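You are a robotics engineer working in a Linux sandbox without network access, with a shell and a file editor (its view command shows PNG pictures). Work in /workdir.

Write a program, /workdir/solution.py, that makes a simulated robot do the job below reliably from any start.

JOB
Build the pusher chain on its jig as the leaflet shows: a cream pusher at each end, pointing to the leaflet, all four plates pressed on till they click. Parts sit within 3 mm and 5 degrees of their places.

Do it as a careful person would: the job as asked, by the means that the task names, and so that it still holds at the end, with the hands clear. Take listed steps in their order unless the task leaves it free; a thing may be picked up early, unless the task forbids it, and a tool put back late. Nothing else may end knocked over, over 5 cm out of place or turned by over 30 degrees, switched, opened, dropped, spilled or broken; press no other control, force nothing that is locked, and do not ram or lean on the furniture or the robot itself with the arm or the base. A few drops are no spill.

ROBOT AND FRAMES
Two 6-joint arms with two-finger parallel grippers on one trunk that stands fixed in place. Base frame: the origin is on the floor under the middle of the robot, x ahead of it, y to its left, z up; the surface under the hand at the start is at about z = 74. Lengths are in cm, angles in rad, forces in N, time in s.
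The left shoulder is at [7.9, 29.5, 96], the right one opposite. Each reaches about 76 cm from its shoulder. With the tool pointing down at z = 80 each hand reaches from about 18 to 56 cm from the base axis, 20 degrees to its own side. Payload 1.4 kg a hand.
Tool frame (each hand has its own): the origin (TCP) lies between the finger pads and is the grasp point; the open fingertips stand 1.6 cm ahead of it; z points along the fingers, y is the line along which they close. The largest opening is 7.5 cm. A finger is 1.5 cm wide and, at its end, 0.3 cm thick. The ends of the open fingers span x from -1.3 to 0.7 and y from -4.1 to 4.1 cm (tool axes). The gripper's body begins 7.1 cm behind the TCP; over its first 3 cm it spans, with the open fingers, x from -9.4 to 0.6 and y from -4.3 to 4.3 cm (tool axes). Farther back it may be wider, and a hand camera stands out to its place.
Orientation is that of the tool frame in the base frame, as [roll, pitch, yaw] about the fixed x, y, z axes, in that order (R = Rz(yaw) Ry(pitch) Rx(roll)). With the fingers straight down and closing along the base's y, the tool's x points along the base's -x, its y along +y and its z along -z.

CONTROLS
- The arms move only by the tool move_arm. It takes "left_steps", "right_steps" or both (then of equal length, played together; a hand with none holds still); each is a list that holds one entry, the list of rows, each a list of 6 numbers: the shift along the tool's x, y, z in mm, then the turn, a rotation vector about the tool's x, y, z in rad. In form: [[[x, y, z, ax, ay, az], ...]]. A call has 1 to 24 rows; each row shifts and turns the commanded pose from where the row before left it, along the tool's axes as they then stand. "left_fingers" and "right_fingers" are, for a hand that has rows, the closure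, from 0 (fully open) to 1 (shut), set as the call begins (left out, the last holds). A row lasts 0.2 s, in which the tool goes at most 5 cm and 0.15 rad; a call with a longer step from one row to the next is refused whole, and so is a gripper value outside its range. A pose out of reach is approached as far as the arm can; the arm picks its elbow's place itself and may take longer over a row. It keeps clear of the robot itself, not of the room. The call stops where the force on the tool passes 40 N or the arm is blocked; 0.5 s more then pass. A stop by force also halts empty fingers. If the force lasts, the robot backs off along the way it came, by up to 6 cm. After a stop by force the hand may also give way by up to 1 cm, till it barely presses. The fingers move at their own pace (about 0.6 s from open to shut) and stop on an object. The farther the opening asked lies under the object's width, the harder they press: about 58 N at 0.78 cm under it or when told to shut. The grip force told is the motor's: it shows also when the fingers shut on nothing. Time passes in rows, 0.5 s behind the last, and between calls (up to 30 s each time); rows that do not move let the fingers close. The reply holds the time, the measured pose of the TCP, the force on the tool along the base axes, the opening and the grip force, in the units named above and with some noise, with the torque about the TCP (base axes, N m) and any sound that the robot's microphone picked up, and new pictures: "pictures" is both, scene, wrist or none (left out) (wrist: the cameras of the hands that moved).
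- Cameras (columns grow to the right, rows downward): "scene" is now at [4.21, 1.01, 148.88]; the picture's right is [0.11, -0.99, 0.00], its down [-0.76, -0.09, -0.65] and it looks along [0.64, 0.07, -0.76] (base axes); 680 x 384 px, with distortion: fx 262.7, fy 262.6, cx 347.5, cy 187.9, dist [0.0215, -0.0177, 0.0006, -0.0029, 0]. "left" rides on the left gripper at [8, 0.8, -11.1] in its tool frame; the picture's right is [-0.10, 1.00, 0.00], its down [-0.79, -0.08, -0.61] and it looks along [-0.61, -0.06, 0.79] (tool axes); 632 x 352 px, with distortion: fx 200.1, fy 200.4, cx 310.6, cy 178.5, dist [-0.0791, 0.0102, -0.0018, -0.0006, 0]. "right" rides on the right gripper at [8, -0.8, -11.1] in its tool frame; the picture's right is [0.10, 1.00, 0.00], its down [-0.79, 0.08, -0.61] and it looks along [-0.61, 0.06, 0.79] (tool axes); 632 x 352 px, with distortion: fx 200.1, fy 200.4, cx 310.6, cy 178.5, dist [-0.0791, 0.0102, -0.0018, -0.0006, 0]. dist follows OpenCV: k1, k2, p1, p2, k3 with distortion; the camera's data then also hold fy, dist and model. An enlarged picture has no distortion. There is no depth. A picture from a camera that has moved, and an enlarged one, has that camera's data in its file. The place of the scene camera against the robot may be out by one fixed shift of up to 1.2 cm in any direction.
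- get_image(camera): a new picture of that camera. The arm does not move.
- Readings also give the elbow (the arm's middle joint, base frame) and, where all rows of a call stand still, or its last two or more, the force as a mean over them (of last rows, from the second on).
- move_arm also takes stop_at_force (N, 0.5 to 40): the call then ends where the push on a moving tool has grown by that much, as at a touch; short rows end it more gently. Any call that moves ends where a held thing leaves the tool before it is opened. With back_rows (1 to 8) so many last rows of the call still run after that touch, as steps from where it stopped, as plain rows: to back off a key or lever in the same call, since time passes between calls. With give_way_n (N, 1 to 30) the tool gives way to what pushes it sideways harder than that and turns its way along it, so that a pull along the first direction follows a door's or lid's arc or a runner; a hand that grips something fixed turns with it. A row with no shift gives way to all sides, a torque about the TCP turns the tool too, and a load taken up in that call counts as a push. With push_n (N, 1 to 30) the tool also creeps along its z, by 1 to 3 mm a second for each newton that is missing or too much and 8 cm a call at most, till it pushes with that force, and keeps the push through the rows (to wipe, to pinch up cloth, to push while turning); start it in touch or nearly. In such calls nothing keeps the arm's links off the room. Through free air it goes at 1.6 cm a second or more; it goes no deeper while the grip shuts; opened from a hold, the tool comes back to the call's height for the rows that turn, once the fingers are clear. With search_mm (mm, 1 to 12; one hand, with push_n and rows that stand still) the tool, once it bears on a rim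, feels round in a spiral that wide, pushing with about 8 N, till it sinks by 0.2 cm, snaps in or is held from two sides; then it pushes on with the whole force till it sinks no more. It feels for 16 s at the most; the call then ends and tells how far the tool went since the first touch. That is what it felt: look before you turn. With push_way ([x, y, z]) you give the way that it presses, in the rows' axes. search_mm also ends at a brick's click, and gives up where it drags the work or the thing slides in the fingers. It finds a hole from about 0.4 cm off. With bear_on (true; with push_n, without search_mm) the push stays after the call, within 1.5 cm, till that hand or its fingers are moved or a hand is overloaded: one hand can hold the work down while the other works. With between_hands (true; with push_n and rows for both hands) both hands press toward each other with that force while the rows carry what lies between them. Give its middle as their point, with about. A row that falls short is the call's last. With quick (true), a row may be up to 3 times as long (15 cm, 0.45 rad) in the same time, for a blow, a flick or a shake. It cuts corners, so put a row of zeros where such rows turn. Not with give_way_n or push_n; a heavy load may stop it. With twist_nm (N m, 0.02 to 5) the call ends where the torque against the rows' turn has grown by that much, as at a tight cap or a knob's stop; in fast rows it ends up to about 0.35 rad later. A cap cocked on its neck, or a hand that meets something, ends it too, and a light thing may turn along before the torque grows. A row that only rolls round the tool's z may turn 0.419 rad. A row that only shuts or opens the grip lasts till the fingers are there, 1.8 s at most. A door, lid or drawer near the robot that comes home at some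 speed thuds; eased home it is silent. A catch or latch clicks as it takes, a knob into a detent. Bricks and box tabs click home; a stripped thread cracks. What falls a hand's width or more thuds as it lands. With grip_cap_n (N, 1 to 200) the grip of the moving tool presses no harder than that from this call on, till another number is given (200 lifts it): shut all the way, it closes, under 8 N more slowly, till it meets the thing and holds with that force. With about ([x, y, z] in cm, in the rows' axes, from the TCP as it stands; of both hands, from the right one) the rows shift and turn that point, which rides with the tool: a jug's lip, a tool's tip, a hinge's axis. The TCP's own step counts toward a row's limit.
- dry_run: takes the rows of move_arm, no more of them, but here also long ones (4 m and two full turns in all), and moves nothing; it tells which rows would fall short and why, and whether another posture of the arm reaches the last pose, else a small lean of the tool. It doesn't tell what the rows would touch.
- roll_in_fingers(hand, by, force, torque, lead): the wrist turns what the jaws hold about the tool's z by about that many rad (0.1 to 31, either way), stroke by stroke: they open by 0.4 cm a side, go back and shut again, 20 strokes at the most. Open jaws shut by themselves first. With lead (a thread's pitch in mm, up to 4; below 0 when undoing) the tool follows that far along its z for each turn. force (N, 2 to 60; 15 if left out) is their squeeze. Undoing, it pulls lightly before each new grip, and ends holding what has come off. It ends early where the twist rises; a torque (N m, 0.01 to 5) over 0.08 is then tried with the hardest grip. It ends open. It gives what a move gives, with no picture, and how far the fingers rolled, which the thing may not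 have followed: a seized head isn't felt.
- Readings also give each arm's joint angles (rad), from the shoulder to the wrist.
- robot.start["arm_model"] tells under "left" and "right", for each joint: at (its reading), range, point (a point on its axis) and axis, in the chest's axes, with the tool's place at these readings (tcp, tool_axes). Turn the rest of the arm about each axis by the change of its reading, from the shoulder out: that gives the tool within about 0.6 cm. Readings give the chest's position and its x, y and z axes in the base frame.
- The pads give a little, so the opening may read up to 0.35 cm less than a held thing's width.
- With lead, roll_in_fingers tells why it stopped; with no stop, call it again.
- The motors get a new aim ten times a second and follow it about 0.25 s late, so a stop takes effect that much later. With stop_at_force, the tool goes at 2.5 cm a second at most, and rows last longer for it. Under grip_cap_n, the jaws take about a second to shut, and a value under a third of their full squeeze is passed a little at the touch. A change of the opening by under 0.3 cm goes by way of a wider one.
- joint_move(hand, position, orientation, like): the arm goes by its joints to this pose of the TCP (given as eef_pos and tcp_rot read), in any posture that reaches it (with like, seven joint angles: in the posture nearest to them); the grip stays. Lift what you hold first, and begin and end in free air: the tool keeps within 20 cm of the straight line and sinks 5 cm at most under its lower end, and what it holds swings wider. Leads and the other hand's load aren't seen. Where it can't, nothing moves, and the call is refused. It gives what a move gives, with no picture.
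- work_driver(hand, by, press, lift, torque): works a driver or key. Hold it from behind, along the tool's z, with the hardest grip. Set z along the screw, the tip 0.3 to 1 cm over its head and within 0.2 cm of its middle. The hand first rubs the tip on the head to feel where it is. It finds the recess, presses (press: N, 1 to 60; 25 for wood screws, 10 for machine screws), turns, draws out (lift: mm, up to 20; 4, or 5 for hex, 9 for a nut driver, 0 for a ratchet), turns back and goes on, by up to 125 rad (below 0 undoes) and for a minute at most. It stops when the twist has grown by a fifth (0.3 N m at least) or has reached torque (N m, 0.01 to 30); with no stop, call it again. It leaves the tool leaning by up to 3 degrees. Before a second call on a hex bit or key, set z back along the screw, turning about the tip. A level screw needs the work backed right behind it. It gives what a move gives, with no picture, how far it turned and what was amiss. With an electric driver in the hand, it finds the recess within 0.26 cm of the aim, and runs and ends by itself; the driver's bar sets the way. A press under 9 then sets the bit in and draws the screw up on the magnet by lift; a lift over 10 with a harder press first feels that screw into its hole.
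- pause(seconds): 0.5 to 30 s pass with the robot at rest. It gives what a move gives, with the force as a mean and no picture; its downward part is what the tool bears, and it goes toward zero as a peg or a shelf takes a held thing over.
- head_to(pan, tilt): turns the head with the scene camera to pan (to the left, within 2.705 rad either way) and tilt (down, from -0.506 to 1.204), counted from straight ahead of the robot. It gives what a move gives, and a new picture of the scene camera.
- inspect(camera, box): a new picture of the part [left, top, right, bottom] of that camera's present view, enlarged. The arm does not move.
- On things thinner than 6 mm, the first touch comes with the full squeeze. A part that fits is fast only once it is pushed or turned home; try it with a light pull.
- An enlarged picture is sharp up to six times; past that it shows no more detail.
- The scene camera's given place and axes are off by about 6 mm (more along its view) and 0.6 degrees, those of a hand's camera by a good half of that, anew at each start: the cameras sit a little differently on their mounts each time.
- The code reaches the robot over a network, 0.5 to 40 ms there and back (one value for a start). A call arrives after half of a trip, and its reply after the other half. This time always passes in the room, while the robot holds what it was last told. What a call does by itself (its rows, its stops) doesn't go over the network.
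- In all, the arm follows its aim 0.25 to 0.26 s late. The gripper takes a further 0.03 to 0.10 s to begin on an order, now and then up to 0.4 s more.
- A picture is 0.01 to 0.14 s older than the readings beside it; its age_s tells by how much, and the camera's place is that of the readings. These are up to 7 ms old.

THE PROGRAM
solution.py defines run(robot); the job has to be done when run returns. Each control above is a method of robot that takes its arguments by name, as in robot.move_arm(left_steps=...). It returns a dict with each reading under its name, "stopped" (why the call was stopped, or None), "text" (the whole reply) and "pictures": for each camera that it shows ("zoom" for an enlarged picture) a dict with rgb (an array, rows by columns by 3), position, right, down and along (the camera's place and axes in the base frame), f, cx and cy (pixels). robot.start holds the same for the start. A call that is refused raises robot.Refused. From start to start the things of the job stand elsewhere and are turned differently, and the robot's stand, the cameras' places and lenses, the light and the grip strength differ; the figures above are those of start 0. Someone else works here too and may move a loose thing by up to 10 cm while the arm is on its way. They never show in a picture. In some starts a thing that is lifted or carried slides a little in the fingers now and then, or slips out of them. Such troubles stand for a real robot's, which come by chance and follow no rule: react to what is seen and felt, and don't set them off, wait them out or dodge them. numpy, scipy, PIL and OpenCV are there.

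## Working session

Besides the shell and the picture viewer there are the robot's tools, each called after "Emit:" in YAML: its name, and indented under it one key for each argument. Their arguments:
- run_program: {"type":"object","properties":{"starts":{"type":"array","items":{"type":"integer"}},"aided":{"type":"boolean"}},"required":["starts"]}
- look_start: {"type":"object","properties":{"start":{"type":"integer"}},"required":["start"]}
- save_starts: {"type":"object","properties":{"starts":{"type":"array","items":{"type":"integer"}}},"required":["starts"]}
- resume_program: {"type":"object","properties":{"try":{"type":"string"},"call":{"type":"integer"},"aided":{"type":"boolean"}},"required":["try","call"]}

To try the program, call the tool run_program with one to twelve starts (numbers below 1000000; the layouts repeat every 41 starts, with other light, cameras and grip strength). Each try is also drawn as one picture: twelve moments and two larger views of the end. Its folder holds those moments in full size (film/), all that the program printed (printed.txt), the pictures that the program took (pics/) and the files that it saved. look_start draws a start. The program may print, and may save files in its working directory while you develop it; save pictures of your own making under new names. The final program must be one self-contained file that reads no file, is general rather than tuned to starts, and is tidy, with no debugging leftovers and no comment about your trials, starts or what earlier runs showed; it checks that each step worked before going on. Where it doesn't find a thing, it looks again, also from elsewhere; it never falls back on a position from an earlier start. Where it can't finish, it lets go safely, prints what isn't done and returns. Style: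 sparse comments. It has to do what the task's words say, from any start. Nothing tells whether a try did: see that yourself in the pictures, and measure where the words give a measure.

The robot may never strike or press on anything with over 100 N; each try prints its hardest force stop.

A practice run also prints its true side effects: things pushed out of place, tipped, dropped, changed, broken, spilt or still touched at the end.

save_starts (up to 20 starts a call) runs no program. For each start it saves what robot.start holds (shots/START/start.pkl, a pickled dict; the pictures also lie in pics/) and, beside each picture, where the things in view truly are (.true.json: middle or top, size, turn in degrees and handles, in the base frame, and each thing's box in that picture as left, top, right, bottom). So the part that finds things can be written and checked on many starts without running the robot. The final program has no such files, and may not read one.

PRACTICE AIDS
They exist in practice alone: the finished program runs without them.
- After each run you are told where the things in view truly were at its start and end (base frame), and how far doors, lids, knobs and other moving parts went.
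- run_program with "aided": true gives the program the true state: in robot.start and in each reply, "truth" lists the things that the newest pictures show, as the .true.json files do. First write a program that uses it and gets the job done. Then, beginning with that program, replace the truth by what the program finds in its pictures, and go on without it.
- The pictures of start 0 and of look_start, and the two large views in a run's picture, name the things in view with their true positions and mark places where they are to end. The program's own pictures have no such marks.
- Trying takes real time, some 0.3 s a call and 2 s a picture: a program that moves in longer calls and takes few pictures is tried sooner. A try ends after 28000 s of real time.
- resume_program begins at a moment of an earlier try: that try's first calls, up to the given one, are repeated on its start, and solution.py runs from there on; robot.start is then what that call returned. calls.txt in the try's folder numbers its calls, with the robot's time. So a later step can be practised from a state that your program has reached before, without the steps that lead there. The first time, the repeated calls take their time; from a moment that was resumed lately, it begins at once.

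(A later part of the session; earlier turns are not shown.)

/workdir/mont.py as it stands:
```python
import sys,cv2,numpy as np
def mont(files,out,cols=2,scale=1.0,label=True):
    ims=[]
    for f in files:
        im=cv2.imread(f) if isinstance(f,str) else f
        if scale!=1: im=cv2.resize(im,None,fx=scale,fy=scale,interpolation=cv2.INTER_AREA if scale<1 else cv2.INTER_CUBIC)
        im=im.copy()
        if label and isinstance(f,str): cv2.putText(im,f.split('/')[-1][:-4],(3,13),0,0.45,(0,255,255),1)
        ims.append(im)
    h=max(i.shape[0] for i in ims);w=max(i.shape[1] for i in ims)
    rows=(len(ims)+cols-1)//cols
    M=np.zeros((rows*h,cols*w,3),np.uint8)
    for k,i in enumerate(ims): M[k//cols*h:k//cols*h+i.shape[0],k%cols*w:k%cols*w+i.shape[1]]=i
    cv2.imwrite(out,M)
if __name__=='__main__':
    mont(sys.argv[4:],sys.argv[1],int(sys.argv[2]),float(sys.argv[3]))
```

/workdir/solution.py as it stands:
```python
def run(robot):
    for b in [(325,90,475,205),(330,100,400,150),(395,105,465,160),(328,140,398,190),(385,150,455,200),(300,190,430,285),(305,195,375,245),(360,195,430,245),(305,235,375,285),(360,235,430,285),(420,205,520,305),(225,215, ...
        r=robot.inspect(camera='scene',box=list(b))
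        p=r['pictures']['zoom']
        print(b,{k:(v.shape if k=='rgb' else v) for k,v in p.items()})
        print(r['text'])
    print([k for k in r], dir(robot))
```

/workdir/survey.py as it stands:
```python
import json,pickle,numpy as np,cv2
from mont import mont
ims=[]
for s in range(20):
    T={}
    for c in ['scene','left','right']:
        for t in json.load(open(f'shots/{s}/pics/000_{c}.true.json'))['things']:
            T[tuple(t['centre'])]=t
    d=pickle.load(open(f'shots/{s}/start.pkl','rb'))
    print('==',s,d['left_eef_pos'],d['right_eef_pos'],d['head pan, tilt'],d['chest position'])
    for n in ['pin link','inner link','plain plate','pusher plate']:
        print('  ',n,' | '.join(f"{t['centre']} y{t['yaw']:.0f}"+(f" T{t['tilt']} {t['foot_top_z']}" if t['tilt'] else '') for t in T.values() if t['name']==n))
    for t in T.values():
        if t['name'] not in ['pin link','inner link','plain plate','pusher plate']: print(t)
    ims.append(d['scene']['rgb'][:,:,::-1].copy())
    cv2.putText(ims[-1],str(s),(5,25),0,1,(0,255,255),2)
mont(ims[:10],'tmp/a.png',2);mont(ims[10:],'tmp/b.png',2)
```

View /workdir/tmp/a.png

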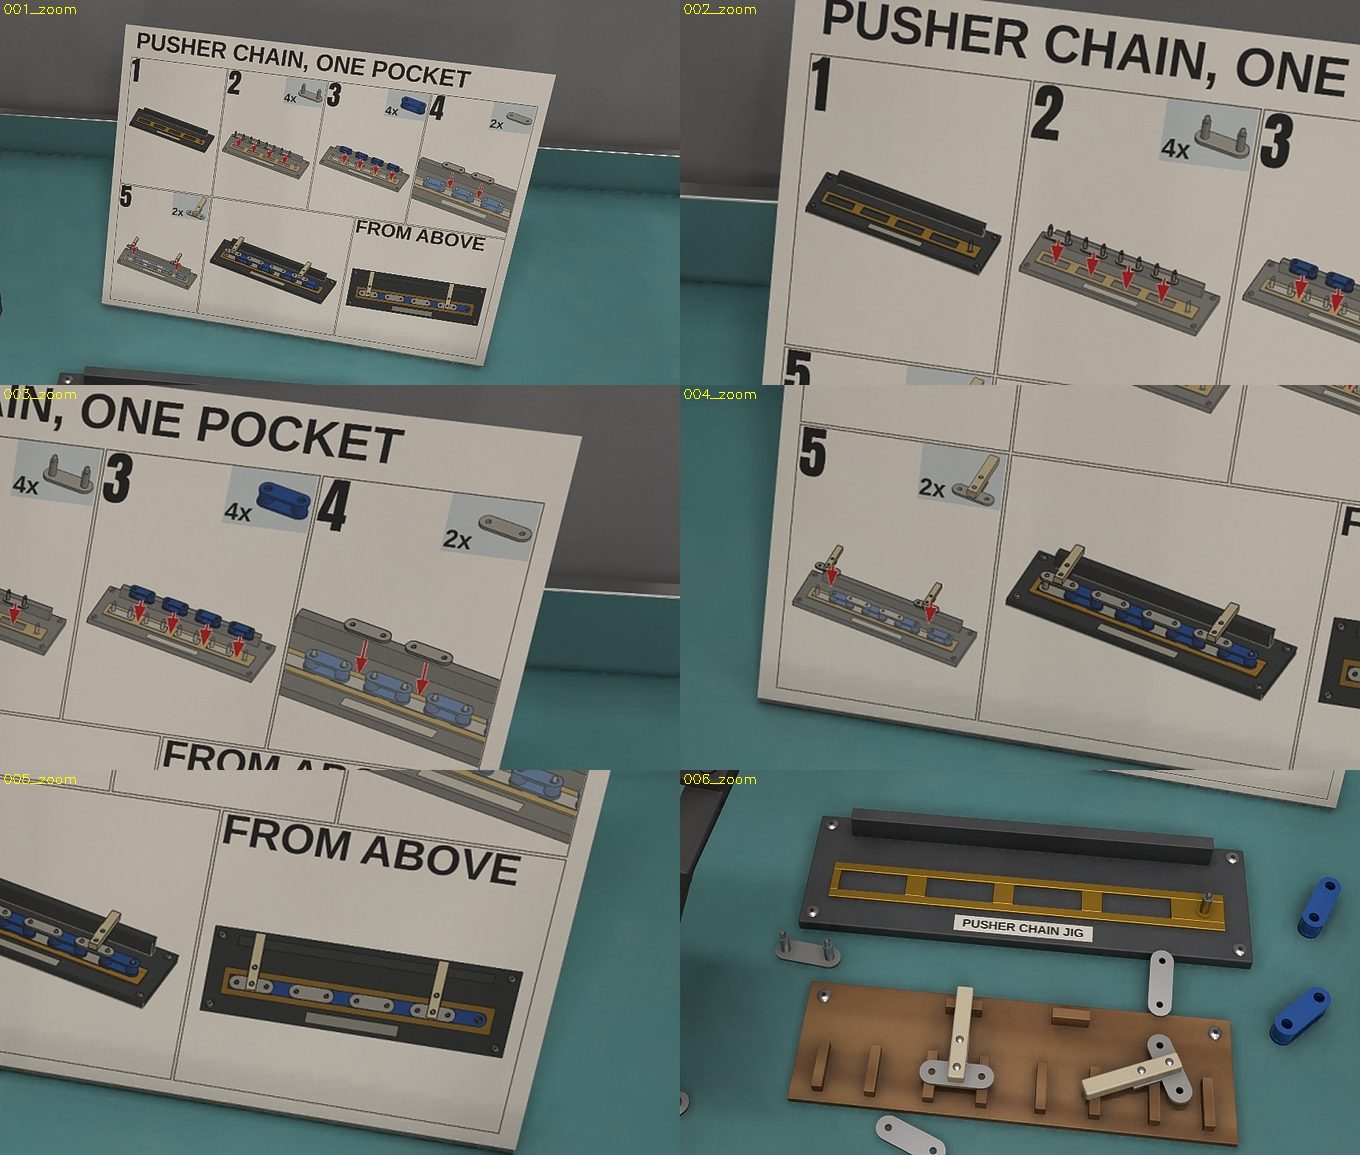

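View /workdir/tmp/b.png

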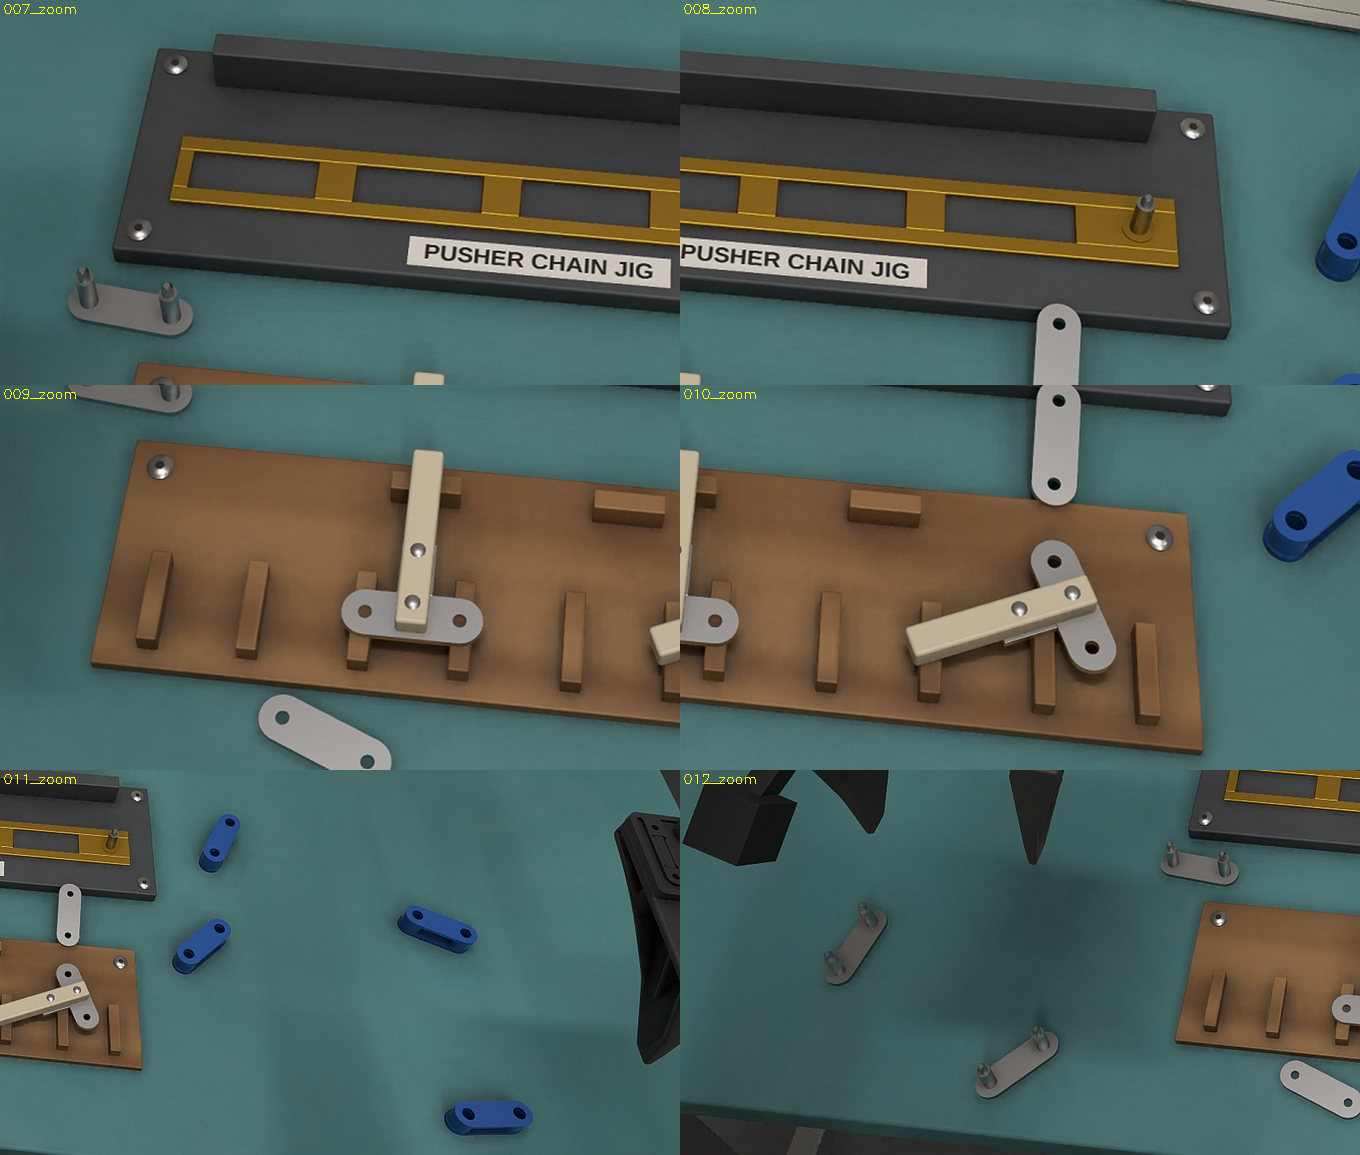

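```bash
cd /workdir; sed -i "s/d\['scene'\]/d['pictures']['scene']/" survey.py; sed -i "s/'tmp\/a.png',2);/'tmp\/a.png',3,0.8);/; s/mont(ims\[:10\]/mont(ims[:20]/" survey.py; python3 survey.py
```

```text
== 0 [32.68, 22.49, 100.06] [28.95, -41.92, 96.8] [0.113, 0.869] [0.0, 0.01, 95.99]
   pin link [31.7, 25.1, 75.4] y135 | [46.0, 16.8, 75.4] y84 | [38.1, 37.5, 75.4] y-14 | [62.4, 34.4, 75.4] y-69
   inner link [47.7, -40.1, 74.9] y69 | [44.2, -21.2, 74.9] y-47 | [54.1, -23.8, 74.9] y153 | [32.9, -39.9, 74.9] y-83
   plain plate [32.1, 6.8, 74.2] y69 | [45.8, -10.8, 75.1] y177 T7 [74.6, 75.5]
   pusher plate [39.3, 4.0, 76.3] y-90 | [37.5, -8.5, 76.2] y21 T4 [75.2, 77.2]
== 1 [30.96, 24.52, 96.91] [27.2, 0.19, 99.48] [0.023, 1.091] [0.0, -0.01, 96.02]
   pin link [30.5, 27.5, 75.4] y-104 | [55.3, 29.2, 75.4] y170 | [34.3, 43.2, 75.4] y80 | [46.4, 43.0, 75.4] y45
   inner link [51.0, -34.7, 74.9] y-44 | [45.4, -25.3, 74.9] y156 | [47.7, -19.2, 74.9] y28 | [39.1, -13.6, 74.9] y-66
   plain plate [29.4, 14.2, 75.3] y178 T45 [74.6, 76.1] | [31.1, -18.1, 74.2] y75
   pusher plate [31.5, 8.9, 75.3] y91 | [33.6, 0.2, 76.1] y18 T21 [74.6, 77.7]
== 2 [31.35, 34.56, 99.44] [30.73, -37.72, 96.63] [0.094, 1.063] [-0.02, 0.0, 96.0]
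   pin link [35.6, 33.9, 75.4] y-106 | [54.9, 35.8, 75.4] y143 | [65.7, 11.1, 75.4] y177 | [42.4, 47.5, 75.4] y48
   inner link [52.1, -34.2, 74.9] y73 | [41.1, -23.9, 74.9] y-124 | [41.3, -35.4, 74.9] y-178 | [52.5, -18.2, 74.9] y1
   plain plate [39.4, 22.3, 74.2] y0 | [52.7, -4.8, 75.6] y37
   pusher plate [30.7, 5.8, 74.8] y33 T9 [73.5, 76.1] | [35.8, -4.8, 76.3] y-32
== 3 [30.53, 24.72, 96.97] [29.42, -41.5, 96.72] [0.136, 1.016] [0.02, 0.0, 96.0]
   pin link [62.9, 25.6, 75.4] y148 | [48.4, 21.2, 75.4] y-86 | [41.0, 25.6, 75.4] y74 | [33.3, 40.5, 75.4] y-9
   inner link [45.6, -19.0, 74.9] y-165 | [55.5, -31.5, 74.9] y179 | [44.7, -32.6, 74.9] y131 | [38.4, -33.9, 74.9] y-108
   plain plate [31.7, 18.7, 74.2] y-73 | [51.9, -10.0, 75.6] y85 T1 [75.4, 75.8]
   pusher plate [41.3, 8.1, 75.5] y-72 T14 [73.8, 77.2] | [39.5, -7.3, 75.8] y-91 T13 [74.2, 77.3]
== 4 [29.61, 15.16, 97.01] [26.69, -6.2, 96.99] [-0.127, 1.112] [-0.0, -0.0, 96.0]
   pin link [48.3, 23.0, 75.4] y-57 | [27.7, 30.2, 75.4] y-40 | [41.0, 29.6, 75.4] y-179 | [36.0, 14.3, 75.4] y-146
   inner link [42.8, -29.4, 74.9] y149 | [26.2, -14.0, 74.9] y5 | [46.8, -44.2, 74.9] y-147 | [49.6, -35.6, 74.9] y81
   plain plate [25.3, 12.2, 74.2] y-99 | [34.4, -17.0, 75.3] y141 T16 [74.5, 76.1]
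   pusher plate [34.9, -0.5, 75.6] y-166 T19 [73.7, 77.5] | [27.5, -12.5, 76.1] y-172 T20 [73.9, 78.3]
== 5 [26.05, 29.28, 96.87] [30.94, -37.26, 96.76] [-0.075, 1.065] [0.01, -0.01, 96.0]
   pin link [26.2, 23.9, 75.4] y94 | [22.1, 21.2, 75.4] y-87 | [32.8, 41.1, 75.4] y-84 | [38.1, 48.8, 75.4] y166
   inner link [34.7, -34.4, 74.9] y-43 | [31.7, -18.7, 74.9] y12 | [23.9, -39.1, 74.9] y108 | [29.0, -26.3, 74.9] y49
   plain plate [43.9, 18.6, 75.6] y-138 | [44.3, -10.3, 75.6] y98 T12 [75.2, 76.0]
   pusher plate [42.5, 5.6, 76.1] y-71 T1 [75.4, 76.8] | [32.2, -2.2, 75.3] y-75 T14 [73.7, 77.0]
== 6 [31.69, 23.51, 97.0] [29.45, -40.72, 98.84] [0.176, 0.969] [0.01, -0.01, 95.99]
   pin link [37.7, 40.8, 75.4] y11 | [55.6, 36.1, 75.4] y-145 | [41.8, 23.3, 75.4] y-111 | [54.1, 24.6, 75.4] y13
   inner link [37.0, -0.4, 74.9] y67 | [68.4, -5.6, 74.9] y-169 | [46.2, -38.4, 74.9] y162 | [67.5, -43.3, 74.9] y176
   plain plate [47.4, 8.3, 74.8] y-8 | [50.8, -18.0, 74.8] y-174 T14 [74.0, 75.5]
   pusher plate [56.3, 4.3, 76.1] y154 | [50.4, -12.3, 74.8] y-176 T10 [73.4, 76.2]
== 7 [30.16, 14.16, 99.15] [31.29, -11.53, 96.97] [0.065, 1.133] [-0.01, 0.0, 96.0]
   pin link [30.1, 22.5, 75.4] y-16 | [32.2, 43.6, 75.4] y159 | [39.3, 29.4, 75.4] y-163 | [24.6, 16.5, 75.4] y87
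   inner link [40.3, -27.6, 74.9] y132 | [28.8, -29.1, 74.9] y164 | [47.4, -37.6, 74.9] y127 | [35.2, -20.5, 74.9] y-70
   plain plate [43.1, 3.7, 75.6] y117 | [26.1, -18.6, 75.8] y58
   pusher plate [33.4, 2.1, 75.3] y110 T9 [74.0, 76.6] | [41.1, -11.4, 76.1] y-147 T6 [75.1, 77.2]
{'name': 'leaflet', 'centre': [62.1, -3.0, 87.3], 'size': [42.0, 19.3, 26.5], 'yaw': -94.0, 'tilt': 0, 'foot_top_z': [74.0, 100.5], 'box': [214, 180, 449, 346]}
== 8 [31.4, 24.01, 96.94] [27.34, 0.51, 99.32] [0.157, 1.044] [0.02, -0.0, 96.0]
   pin link [60.0, 41.3, 75.4] y95 | [45.2, 24.7, 75.4] y-160 | [48.6, 35.8, 75.4] y56 | [43.8, 43.1, 75.4] y1
   inner link [44.9, -13.3, 74.9] y24 | [38.8, -34.0, 74.9] y-100 | [33.8, -20.4, 74.9] y44 | [55.6, -15.3, 74.9] y34
   plain plate [31.7, 18.9, 74.2] y69 | [31.8, -13.7, 74.2] y101
   pusher plate [31.6, 4.9, 74.7] y-27 | [31.9, -5.6, 75.4] y102 T17 [73.6, 77.3]
== 9 [30.91, 31.58, 101.91] [30.89, -36.94, 96.64] [0.176, 1.093] [0.0, 0.0, 96.01]
   pin link [42.9, 44.4, 75.4] y-108 | [41.9, 26.1, 75.4] y107 | [32.0, 38.0, 75.4] y10 | [31.7, 44.3, 75.4] y38
   inner link [43.6, -13.6, 74.9] y97 | [45.8, -33.2, 74.9] y-21 | [38.1, -13.7, 74.9] y24 | [30.9, -23.6, 74.9] y74
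   plain plate [25.1, 19.4, 74.2] y45 | [45.4, -4.7, 75.5] y81 T9 [75.2, 75.9]
   pusher plate [33.6, 10.5, 75.8] y-17 T13 [74.2, 77.4] | [46.3, 6.6, 76.1] y-41
== 10 [33.91, 29.38, 96.98] [30.05, -39.93, 96.69] [-0.086, 1.07] [-0.0, -0.01, 96.0]
   pin link [45.5, 31.1, 75.4] y25 | [34.8, 23.3, 75.4] y52 | [50.7, 38.6, 75.4] y-80 | [43.1, 38.1, 75.4] y-45
   inner link [46.2, -28.6, 74.9] y74 | [38.2, -19.1, 74.9] y-111 | [45.4, -35.8, 74.9] y42 | [55.6, -27.9, 74.9] y-67
   plain plate [47.8, 12.7, 74.8] y-90 T52 [74.0, 75.6] | [44.5, -8.9, 74.6] y170 T10 [74.0, 75.2]
   pusher plate [40.1, 11.2, 75.7] y118 T7 [74.5, 76.9] | [35.2, -3.4, 75.5] y73 T25 [73.1, 77.9]
== 11 [28.69, 26.8, 96.87] [31.08, -37.23, 96.9] [0.237, 1.016] [-0.01, -0.0, 95.99]
   pin link [36.2, 19.2, 75.4] y-145 | [37.9, 35.9, 75.4] y-146 | [64.0, 44.7, 75.4] y82 | [46.4, 52.7, 75.4] y95
   inner link [38.5, -22.8, 74.9] y98 | [38.7, -14.4, 74.9] y158 | [50.3, -20.4, 74.9] y40 | [51.0, -13.6, 74.9] y61
   plain plate [41.0, 26.4, 75.0] y-115 T20 [73.9, 76.1] | [48.0, -6.4, 74.6] y-180 T30 [74.0, 75.2]
   pusher plate [55.0, 21.0, 75.9] y-36 | [54.6, 10.3, 75.9] y-155 T5 [75.0, 76.8]
== 12 [29.36, 26.48, 102.1] [30.42, -38.45, 96.66] [-0.007, 1.066] [-0.0, 0.01, 95.99]
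   pin link [44.9, 36.6, 75.4] y126 | [51.1, 43.8, 75.4] y125 | [63.2, 26.6, 75.4] y-8 | [34.8, 27.1, 75.4] y-178
   inner link [40.6, -32.1, 74.9] y78 | [31.8, -5.6, 74.9] y-128 | [44.5, -16.0, 74.9] y83 | [56.4, -23.3, 74.9] y2
   plain plate [54.4, 17.0, 75.6] y21 T5 [75.2, 76.0] | [30.1, -1.0, 74.2] y25
   pusher plate [47.3, 3.9, 75.6] y70 T20 [73.5, 77.7] | [37.0, 2.6, 76.3] y-153
== 13 [29.33, 26.6, 96.95] [29.61, -41.05, 96.64] [-0.086, 1.005] [0.03, 0.0, 96.0]
   pin link [49.5, 21.6, 75.4] y34 | [37.6, 23.8, 75.4] y73 | [60.4, 46.5, 75.4] y-46 | [51.4, 37.8, 75.4] y-157
   inner link [48.1, -34.4, 74.9] y79 | [37.5, -5.6, 74.9] y-77 | [54.3, -23.6, 74.9] y-6 | [47.1, -45.1, 74.9] y75
   plain plate [42.4, 5.8, 75.8] y-76 | [47.1, -16.5, 74.6] y163 T19 [73.9, 75.3]
   pusher plate [57.2, 10.2, 76.1] y-17 T1 [75.4, 76.8] | [46.2, -7.7, 75.3] y36
== 14 [34.22, 19.62, 96.95] [26.43, -6.78, 99.98] [-0.117, 1.117] [0.01, 0.0, 96.0]
   pin link [37.8, 24.8, 75.4] y-29 | [39.6, 19.8, 75.4] y2 | [30.0, 12.7, 75.4] y-19 | [48.8, 38.0, 75.4] y-117
   inner link [21.4, -35.6, 74.9] y119 | [45.6, -44.4, 74.9] y-136 | [30.7, -30.9, 74.9] y96 | [28.6, -45.6, 74.9] y75
   plain plate [36.4, 8.6, 74.2] y-61 | [37.8, -21.4, 75.1] y-145 T25 [73.9, 76.4]
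   pusher plate [43.1, 3.5, 76.1] y-103 | [33.5, -11.8, 75.3] y-35
{'name': 'leaflet', 'centre': [65.8, -17.4, 87.3], 'size': [42.0, 19.3, 26.5], 'yaw': -92.0, 'tilt': 0, 'foot_top_z': [74.0, 100.5], 'box': [131, 191, 332, 333]}
== 15 [30.47, 13.31, 97.05] [32.1, -9.68, 97.02] [-0.005, 0.969] [0.01, -0.0, 96.0]
   pin link [43.2, 23.7, 75.4] y111 | [38.1, 34.7, 75.4] y-163 | [46.4, 13.7, 75.4] y32 | [31.2, 8.0, 75.4] y-169
   inner link [47.9, -35.9, 74.9] y61 | [56.0, -24.7, 74.9] y-161 | [46.8, -28.4, 74.9] y-42 | [38.4, -46.7, 74.9] y-34
   plain plate [39.4, 13.3, 74.5] y-90 T7 [74.0, 75.0] | [45.2, -16.7, 74.5] y-140 T9 [73.9, 75.0]
   pusher plate [50.0, 3.3, 76.0] y23 T10 [74.6, 77.4] | [46.7, -10.3, 75.0] y-167 T18 [73.2, 76.8]
{'name': 'leaflet', 'centre': [75.4, -5.0, 87.3], 'size': [42.0, 19.3, 26.5], 'yaw': -85.0, 'tilt': 0, 'foot_top_z': [74.0, 100.5], 'box': [204, 223, 409, 372]}
== 16 [33.32, 27.66, 100.61] [26.9, -4.68, 96.93] [0.056, 1.082] [-0.0, 0.01, 96.0]
   pin link [36.8, 36.6, 75.4] y25 | [41.9, 50.4, 75.4] y48 | [36.7, 29.5, 75.4] y18 | [50.7, 45.9, 75.4] y52
   inner link [28.2, -22.7, 74.9] y-113 | [59.4, -34.4, 74.9] y32 | [57.8, -17.1, 74.9] y-4 | [40.9, -25.1, 74.9] y-101
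   plain plate [29.5, 19.1, 75.6] y141 T39 [73.8, 77.4] | [37.1, -11.4, 74.6] y-6 T25 [73.9, 75.2]
   pusher plate [41.1, 15.5, 75.4] y-46 T3 [74.6, 76.3] | [27.6, 1.5, 75.2] y9 T24 [73.0, 77.3]
{'name': 'leaflet', 'centre': [69.1, 16.8, 87.3], 'size': [42.0, 19.3, 26.5], 'yaw': -82.0, 'tilt': 0, 'foot_top_z': [74.0, 100.5], 'box': [305, 209, 503, 354]}
== 17 [27.8, 28.19, 96.92] [31.52, -35.28, 96.76] [0.072, 1.047] [-0.02, 0.01, 96.0]
   pin link [37.4, 48.5, 75.4] y-118 | [30.1, 28.8, 75.4] y-23 | [21.7, 27.0, 75.4] y174 | [39.1, 40.8, 75.4] y-60
   inner link [47.4, -27.4, 74.9] y-83 | [34.8, -16.5, 74.9] y60 | [50.7, -19.6, 74.9] y-104 | [35.3, -22.3, 74.9] y-171
   plain plate [28.8, 16.9, 75.3] y-90 T44 [74.6, 76.1] | [44.8, 1.8, 75.5] y-77 T8 [75.2, 75.9]
   pusher plate [29.3, 9.0, 76.3] y-90 | [29.5, -2.2, 75.8] y-92 T24 [73.6, 78.0]
== 18 [30.84, 13.12, 96.97] [26.83, -45.89, 96.8] [-0.082, 1.038] [0.01, 0.01, 96.01]
   pin link [35.0, 25.5, 75.4] y-172 | [45.9, 16.9, 75.4] y-160 | [54.2, 32.7, 75.4] y148 | [36.3, 14.1, 75.4] y69
   inner link [68.2, -47.8, 74.9] y-153 | [43.0, -35.3, 74.9] y-19 | [34.7, -47.8, 74.9] y-142 | [56.9, -31.4, 74.9] y179
   plain plate [54.0, 5.8, 75.6] y-170 | [51.7, -16.7, 75.7] y135 T3 [75.4, 75.9]
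   pusher plate [49.7, -1.5, 75.9] y-99 | [49.5, -13.5, 75.9] y-103
== 19 [29.9, 14.64, 97.0] [26.94, -4.74, 96.97] [0.014, 1.04] [0.01, -0.0, 96.0]
   pin link [41.5, 4.6, 75.4] y65 | [52.0, 29.9, 75.4] y61 | [33.9, 29.4, 75.4] y-37 | [27.9, 31.7, 75.4] y-90
   inner link [48.2, -20.2, 74.9] y64 | [35.8, -38.9, 74.9] y-33 | [32.5, -18.1, 74.9] y-168 | [36.3, -28.8, 74.9] y-78
   plain plate [38.1, 24.2, 74.2] y1 | [46.3, -7.8, 75.6] y-150
   pusher plate [46.4, 14.2, 76.1] y-146 | [34.3, 1.0, 76.3] y-90
```

View /workdir/tmp/a.png

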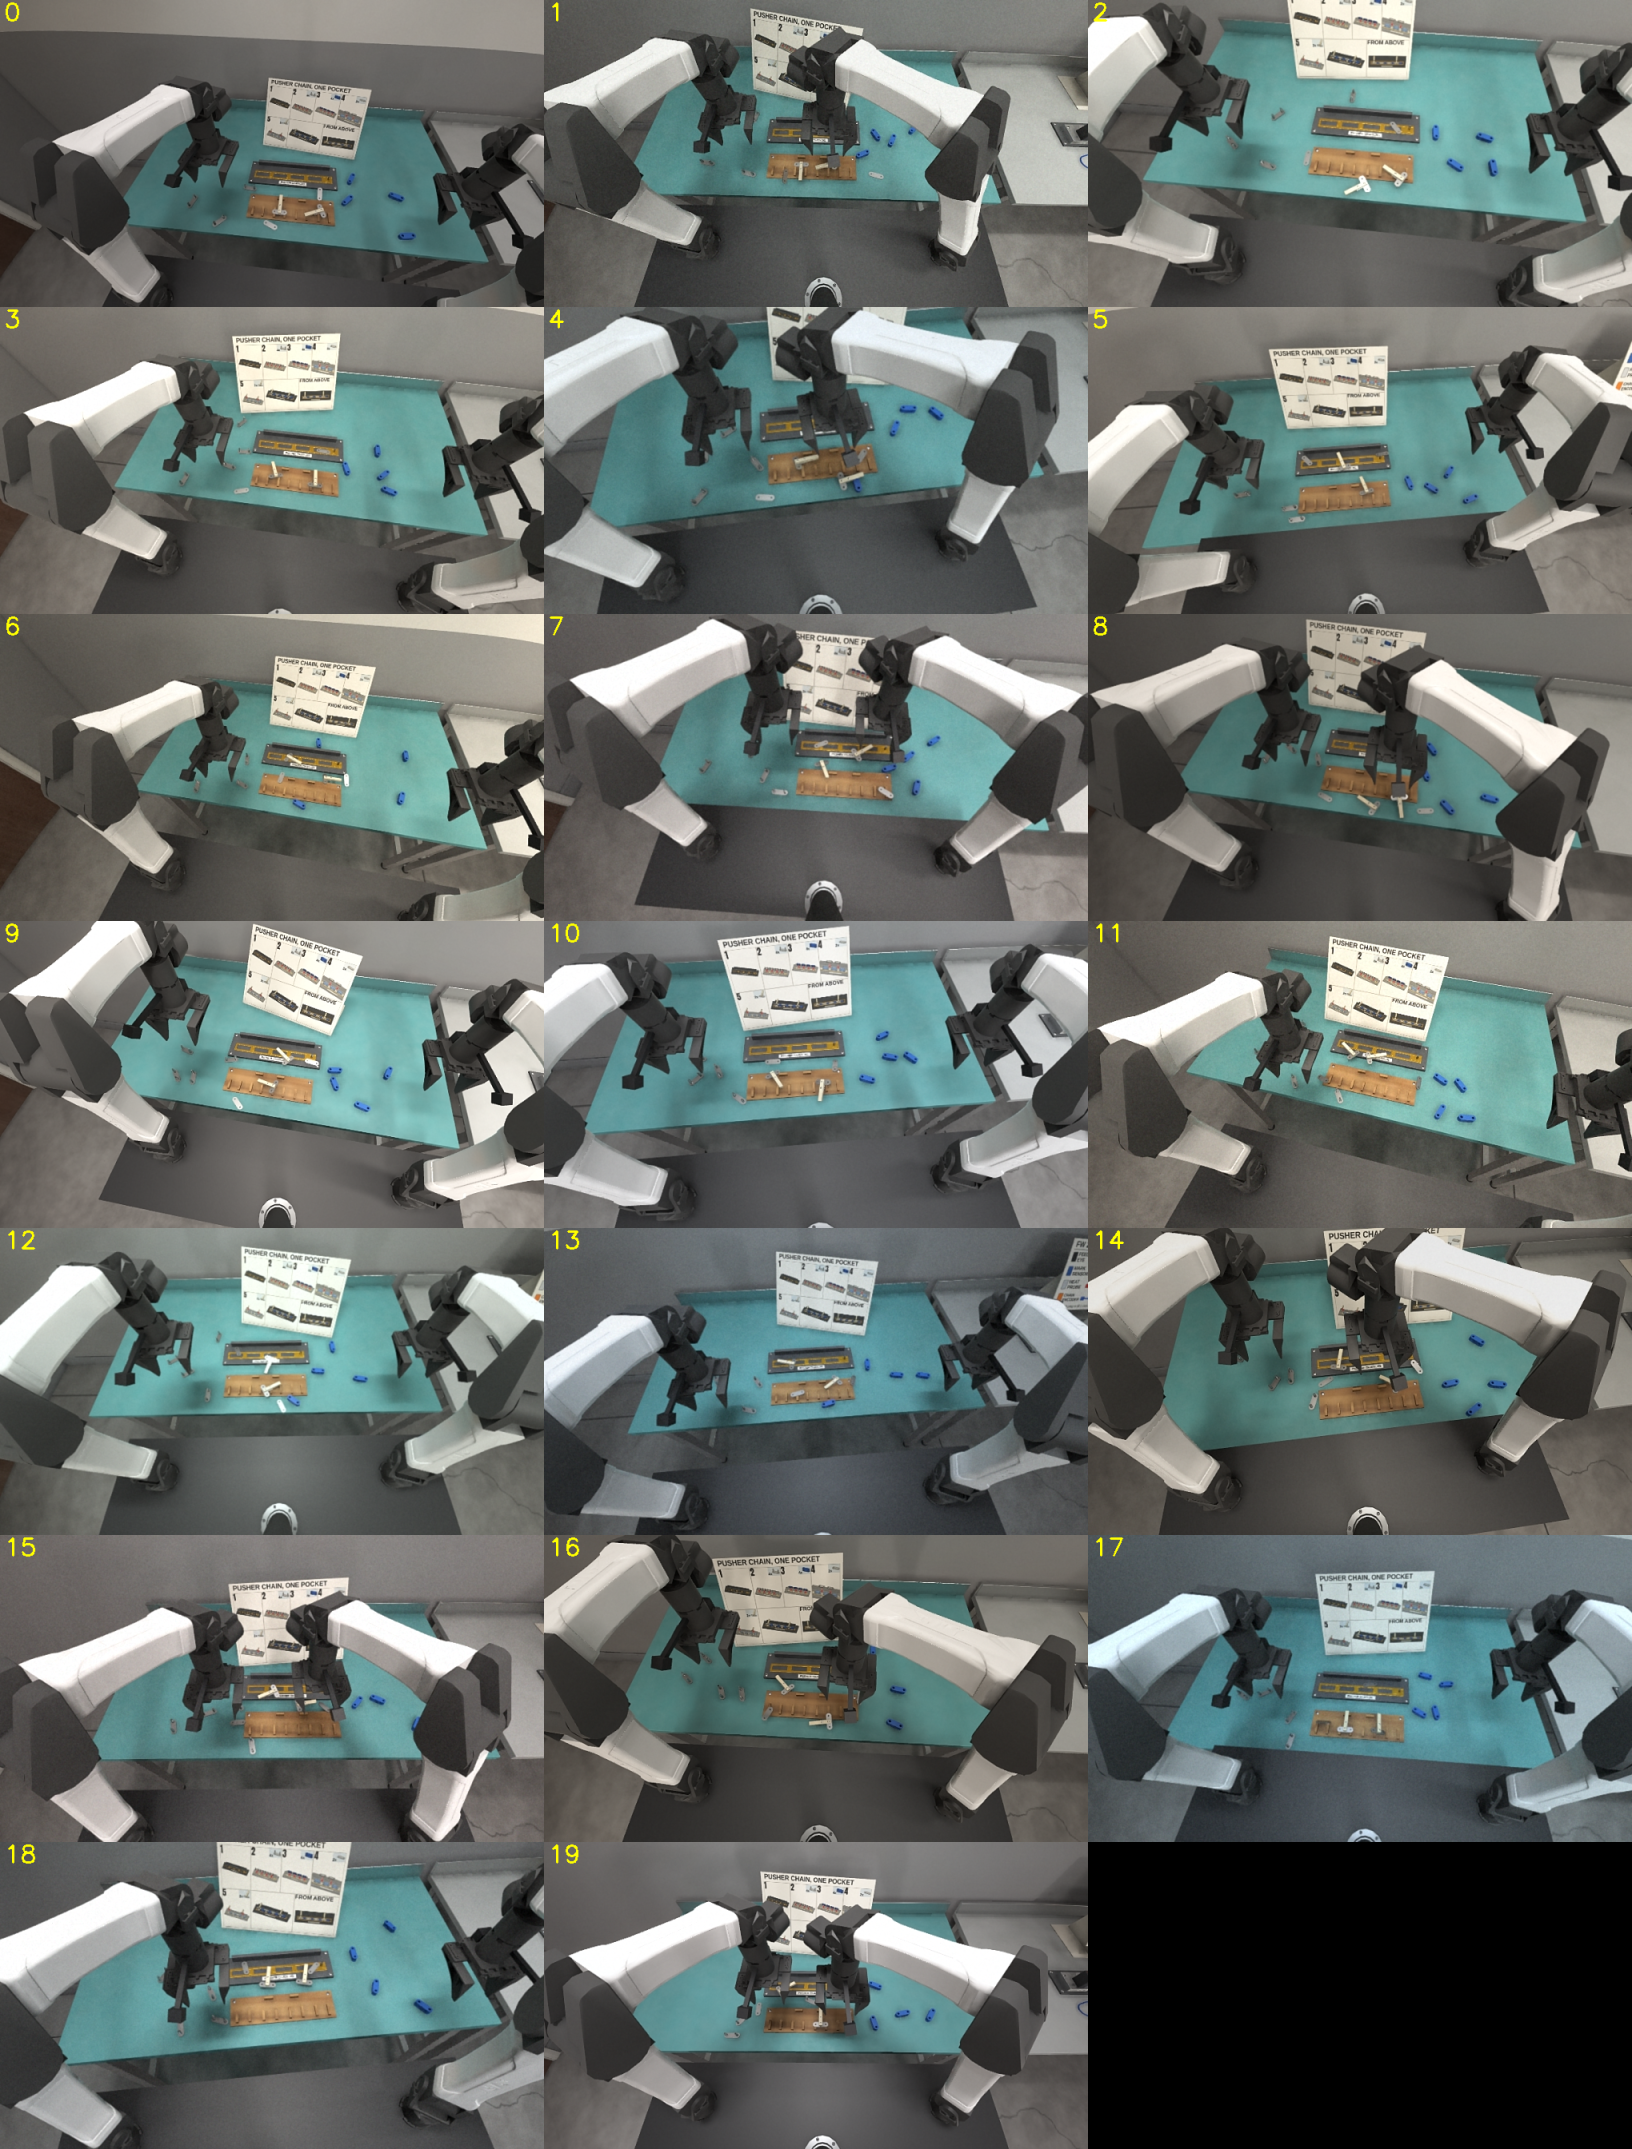

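```bash
cd /workdir
cat > exp_base.py <<'E'
import numpy as np, cv2, pickle, time
from scipy.spatial.transform import Rotation as Rot
np.set_printoptions(precision=3,suppress=True,linewidth=200)
def rpy(a): return Rot.from_euler('xyz',a).as_matrix()
def rv(v): return Rot.from_rotvec(v).as_matrix()
def logR(R): return Rot.from_matrix(R).as_rotvec()
DOWN=np.diag([-1.,1,-1])
def Rz(a): return rv([0,0,a])
LOG=[]
class Hand:
    def __init__(s,robot,side):
        s.robot=robot;s.side=side;s.take(robot.start);s.cp=s.p.copy();s.cR=s.R.copy()
    def take(s,r):
        s.r=r;s.p=np.array(r[s.side+'_eef_pos']);s.R=rpy(r[s.side+'_tcp_rot']);s.q=np.array(r[s.side+'_joint angles']);s.F=np.array(r[s.side+'_wrist_force']);s.gap=r[s.side+'_finger_gap']
    def rows(s,p,R,step=3.,astep=0.12,n=None):
        p=np.array(p,float);w=logR(s.cR.T@R)
        n=n or max(1,int(np.ceil(max(np.linalg.norm(p-s.cp)/step,np.linalg.norm(w)/astep))))
        out=[];Rk=s.cR
        for k in range(n):
            out.append([*(Rk.T@(p-s.cp)/n*10),*(w/n)]);Rk=Rk@rv(w/n)
        return [[float(x) for x in r] for r in out]
    def go(s,p,R=None,fingers=None,step=3.,still=0,n=None,**kw):
        R=s.cR if R is None else R
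        rows=s.rows(p,R,step,n=n)+[[0.]*6]*still
        for i in range(0,len(rows),24):
            a={s.side+'_steps':[rows[i:i+24]]}
            if fingers is not None:a[s.side+'_fingers']=fingers
            r=s.robot.move_arm(**a,**kw);s.take(r)
            if r['stopped']:print('STOP',r['stopped']);break
        s.cp=np.array(p,float);s.cR=R
        return r
    def show(s,tag=''):
        print(tag,'t',s.r['t'],'cmd',s.cp,'err',s.p-s.cp,'rot',np.degrees(logR(s.R@s.cR.T)),'F',s.F,'q',s.q,'gap',s.gap)
E
cat > e1.py <<'E'
def run(robot):
    L=Hand(robot,'left');R=Hand(robot,'right')
    L.show('start')
    for i in range(3):
        r=L.go(L.cp);L.show('zero')
    print(r['text']);print(r.keys())
    L.go([45,10,90],DOWN);L.show('move')
    for i in range(3):
        r=L.go(L.cp);L.show('zero')
    for d in [[.1,0,0],[-.1,0,0],[0,.1,0],[0,-.1,0],[0,0,.1],[0,0,-.1]]:
        for i in range(8):
            r=L.go(L.cp+d);L.show(str(d))
    r=L.go([50,2,84],DOWN,pictures='both');L.show('low')
    print(r['text']);print(r['truth'])
    for b in [(158,88,474,264),(0,60,316,236),(316,60,632,236)]:
        robot.inspect(camera='left',box=list(b))
    r=L.go([50,2,84],DOWN,fingers=1.,still=4,pictures='both');L.show('shut')
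    print(r['text'])
    robot.inspect(camera='left',box=[258,130,363,189])
    robot.inspect(camera='left',box=[158,88,474,264])
E
cat exp_base.py e1.py > solution.py
```

```text
(no output)
```

Emit:
run_program:
  starts: [0]
  aided: true

```text
start 0: the program ran to its end; ended at 44 s after 62 calls; force stops 0; side effects: none; picture: runs/004_start0/film.png
truly, at the start (base frame, cm): pin link middle [31.7, 25.1, 75.4], turned 135.0 degrees; inner link middle [47.7, -40.1, 74.9], turned 69.0 degrees; pin link middle [46.0, 16.8, 75.4], turned 84.0 degrees; inner link middle [44.2, -21.2, 74.9], turned -47.0 degrees; pin link middle [38.1, 37.5, 75.4], turned -14.0 degrees; inner link middle [54.1, -23.8, 74.9], turned 153.0 degrees; pin link middle [62.4, 34.4, 75.4], turned -69.0 degrees; inner link middle [32.9, -39.9, 74.9], turned -83.0 degrees; pusher plate middle [39.3, 4.0, 76.3], turned -90.0 degrees; plain plate middle [32.1, 6.8, 74.2], turned 69.0 degrees; plain plate middle [45.8, -10.8, 75.1], turned 177.0 degrees; pusher plate middle [37.5, -8.5, 76.2], turned 21.0 degrees
truly, at the end (base frame, cm): pin link middle [31.7, 25.1, 75.4], turned 135.0 degrees; inner link middle [47.7, -40.1, 74.9], turned 69.0 degrees; pin link middle [46.0, 16.8, 75.4], turned 84.0 degrees; inner link middle [44.2, -21.2, 74.9], turned -47.0 degrees; pin link middle [38.1, 37.5, 75.4], turned -14.0 degrees; inner link middle [54.1, -23.8, 74.9], turned 153.0 degrees; pin link middle [62.4, 34.4, 75.4], turned -69.0 degrees; inner link middle [32.9, -39.9, 74.9], turned -83.0 degrees; pusher plate middle [39.3, 4.0, 76.3], turned -90.0 degrees; plain plate middle [32.1, 6.8, 74.2], turned 69.0 degrees; plain plate middle [45.8, -10.8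, 75.1], turned 177.0 degrees; pusher plate middle [37.5, -8.5, 76.2], turned 21.0 degrees; leaflet middle [76.9, -6.8, 87.3], turned -97.0 degrees
0, 'tilt': 0, 'foot_top_z': [74.0, 75.8]}, {'name': 'pin link', 'centre': [46.0, 16.8, 75.4], 'size': [5.3, 1.8, 2.8], 'yaw': 84.0, 'tilt': 0, 'foot_top_z': [74.0, 76.8]}, {'name': 'inner link', 'centre': [44.2, -21.2, 74.9], 'size': [5.2, 1.8, 1.8], 'yaw': -47.0, 'tilt': 0, 'foot_top_z': [74.0, 75.8]}, {'name': 'pin link', 'centre': [38.1, 37.5, 75.4], 'size': [5.3, 1.8, 2.8], 'yaw': -14.0, 'tilt': 0, 'foot_top_z': [74.0, 76.8]}, {'name': 'inner link', 'centre': [54.1, -23.8, 74.9], 'size': [5.2, 1.8, 1.8], 'yaw': 153.0, 'tilt': 0, 'foot_top_z': [74.0, 75.8]}, {'name': 'pin link', 'centre': [62.4, 34.4, 75.4], 'size': [5.3, 1.8, 2.8], 'yaw': -69.0, 'tilt': 0, 'foot_top_z': [74.0, 76.8]}, {'name': 'inner link', 'centre': [32.9, -39.9, 74.9], 'size': [5.2, 1.8, 1.8], 'yaw': -83.0, 'tilt': 0, 'foot_top_z': [74.0, 75.8]}, {'name': 'pusher plate', 'centre': [39.3, 4.0, 76.3], 'size': [5.2, 7.4, 1.3], 'yaw': -90.0, 'tilt': 0, 'foot_top_z': [75.6, 76.9]}, {'name': 'plain plate', 'centre': [32.1, 6.8, 74.2], 'size': [5.2, 1.8, 0.3], 'yaw': 69.0, 'tilt': 0, 'foot_top_z': [74.0, 74.3]}, {'name': 'plain plate', 'centre': [45.8, -10.8, 75.1], 'size': [5.2, 1.8, 0.3], 'yaw': 177.0, 'tilt': 7, 'foot_top_z': [74.6, 75.5]}, {'name': 'pusher plate', 'centre': [37.5, -8.5, 76.2], 'size': [5.2, 7.4, 1.3], 'yaw': 21.0, 'tilt': 4, 'foot_top_z': [75.2, 77.2]}, {'name': 'leaflet', 'centre': [76.9, -6.8, 87.3], 'size': [42.0, 19.3, 26.5], 'yaw': -97.0, 'tilt': 0, 'foot_top_z': [74.0, 100.5]}]
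shut t 43.6 cmd [50.  2. 84.] err [0.2  2.93 2.92] rot [-3.861 -7.621 -0.166] F [-5.3  2.9 -2.8] q [0.476 1.173 0.    0.436 1.382 1.571 0.475] gap 0.0
t: 43.6
left_eef_pos: [50.2, 4.93, 86.92]
left_tcp_rot: [-3.074, 0.133, -3.14]
left_wrist_force: [-5.3, 2.9, -2.8]
left_mean force: [-4.74, 2.84, -2.31]
left_moment: [-0.29, -0.59, -0.01]
left_finger_gap: 0.0
left_grip_force: 42.7
left_joint angles: [0.476, 1.173, 0.0, 0.436, 1.382, 1.571, 0.475]
left_elbow: [29.4, 17.9, 106.19]
right_eef_pos: [28.97, -41.9, 96.8]
right_tcp_rot: [-3.131, -0.005, 3.139]
right_wrist_force: [0.2, 0.4, 0.3]
right_mean force: [0.14, 0.1, 0.25]
right_moment: [-0.02, 0.01, 0.0]
right_finger_gap: 7.51
right_grip_force: 0.0
right_joint angles: [-0.405, 0.101, 0.0, 1.768, 1.274, 1.583, -0.401]
right_elbow: [10.31, -31.79, 122.29]
left joints allow a turn about the tool's z of: [0.0, -1.571]
chest position: [0.0, 0.01, 95.99]
chest axes: [[1.0, 0.0, 0.0], [0.0, 1.0, 0.0], [0.0, 0.0, 1.0]]
head pan, tilt: [0.113, 0.869]
```

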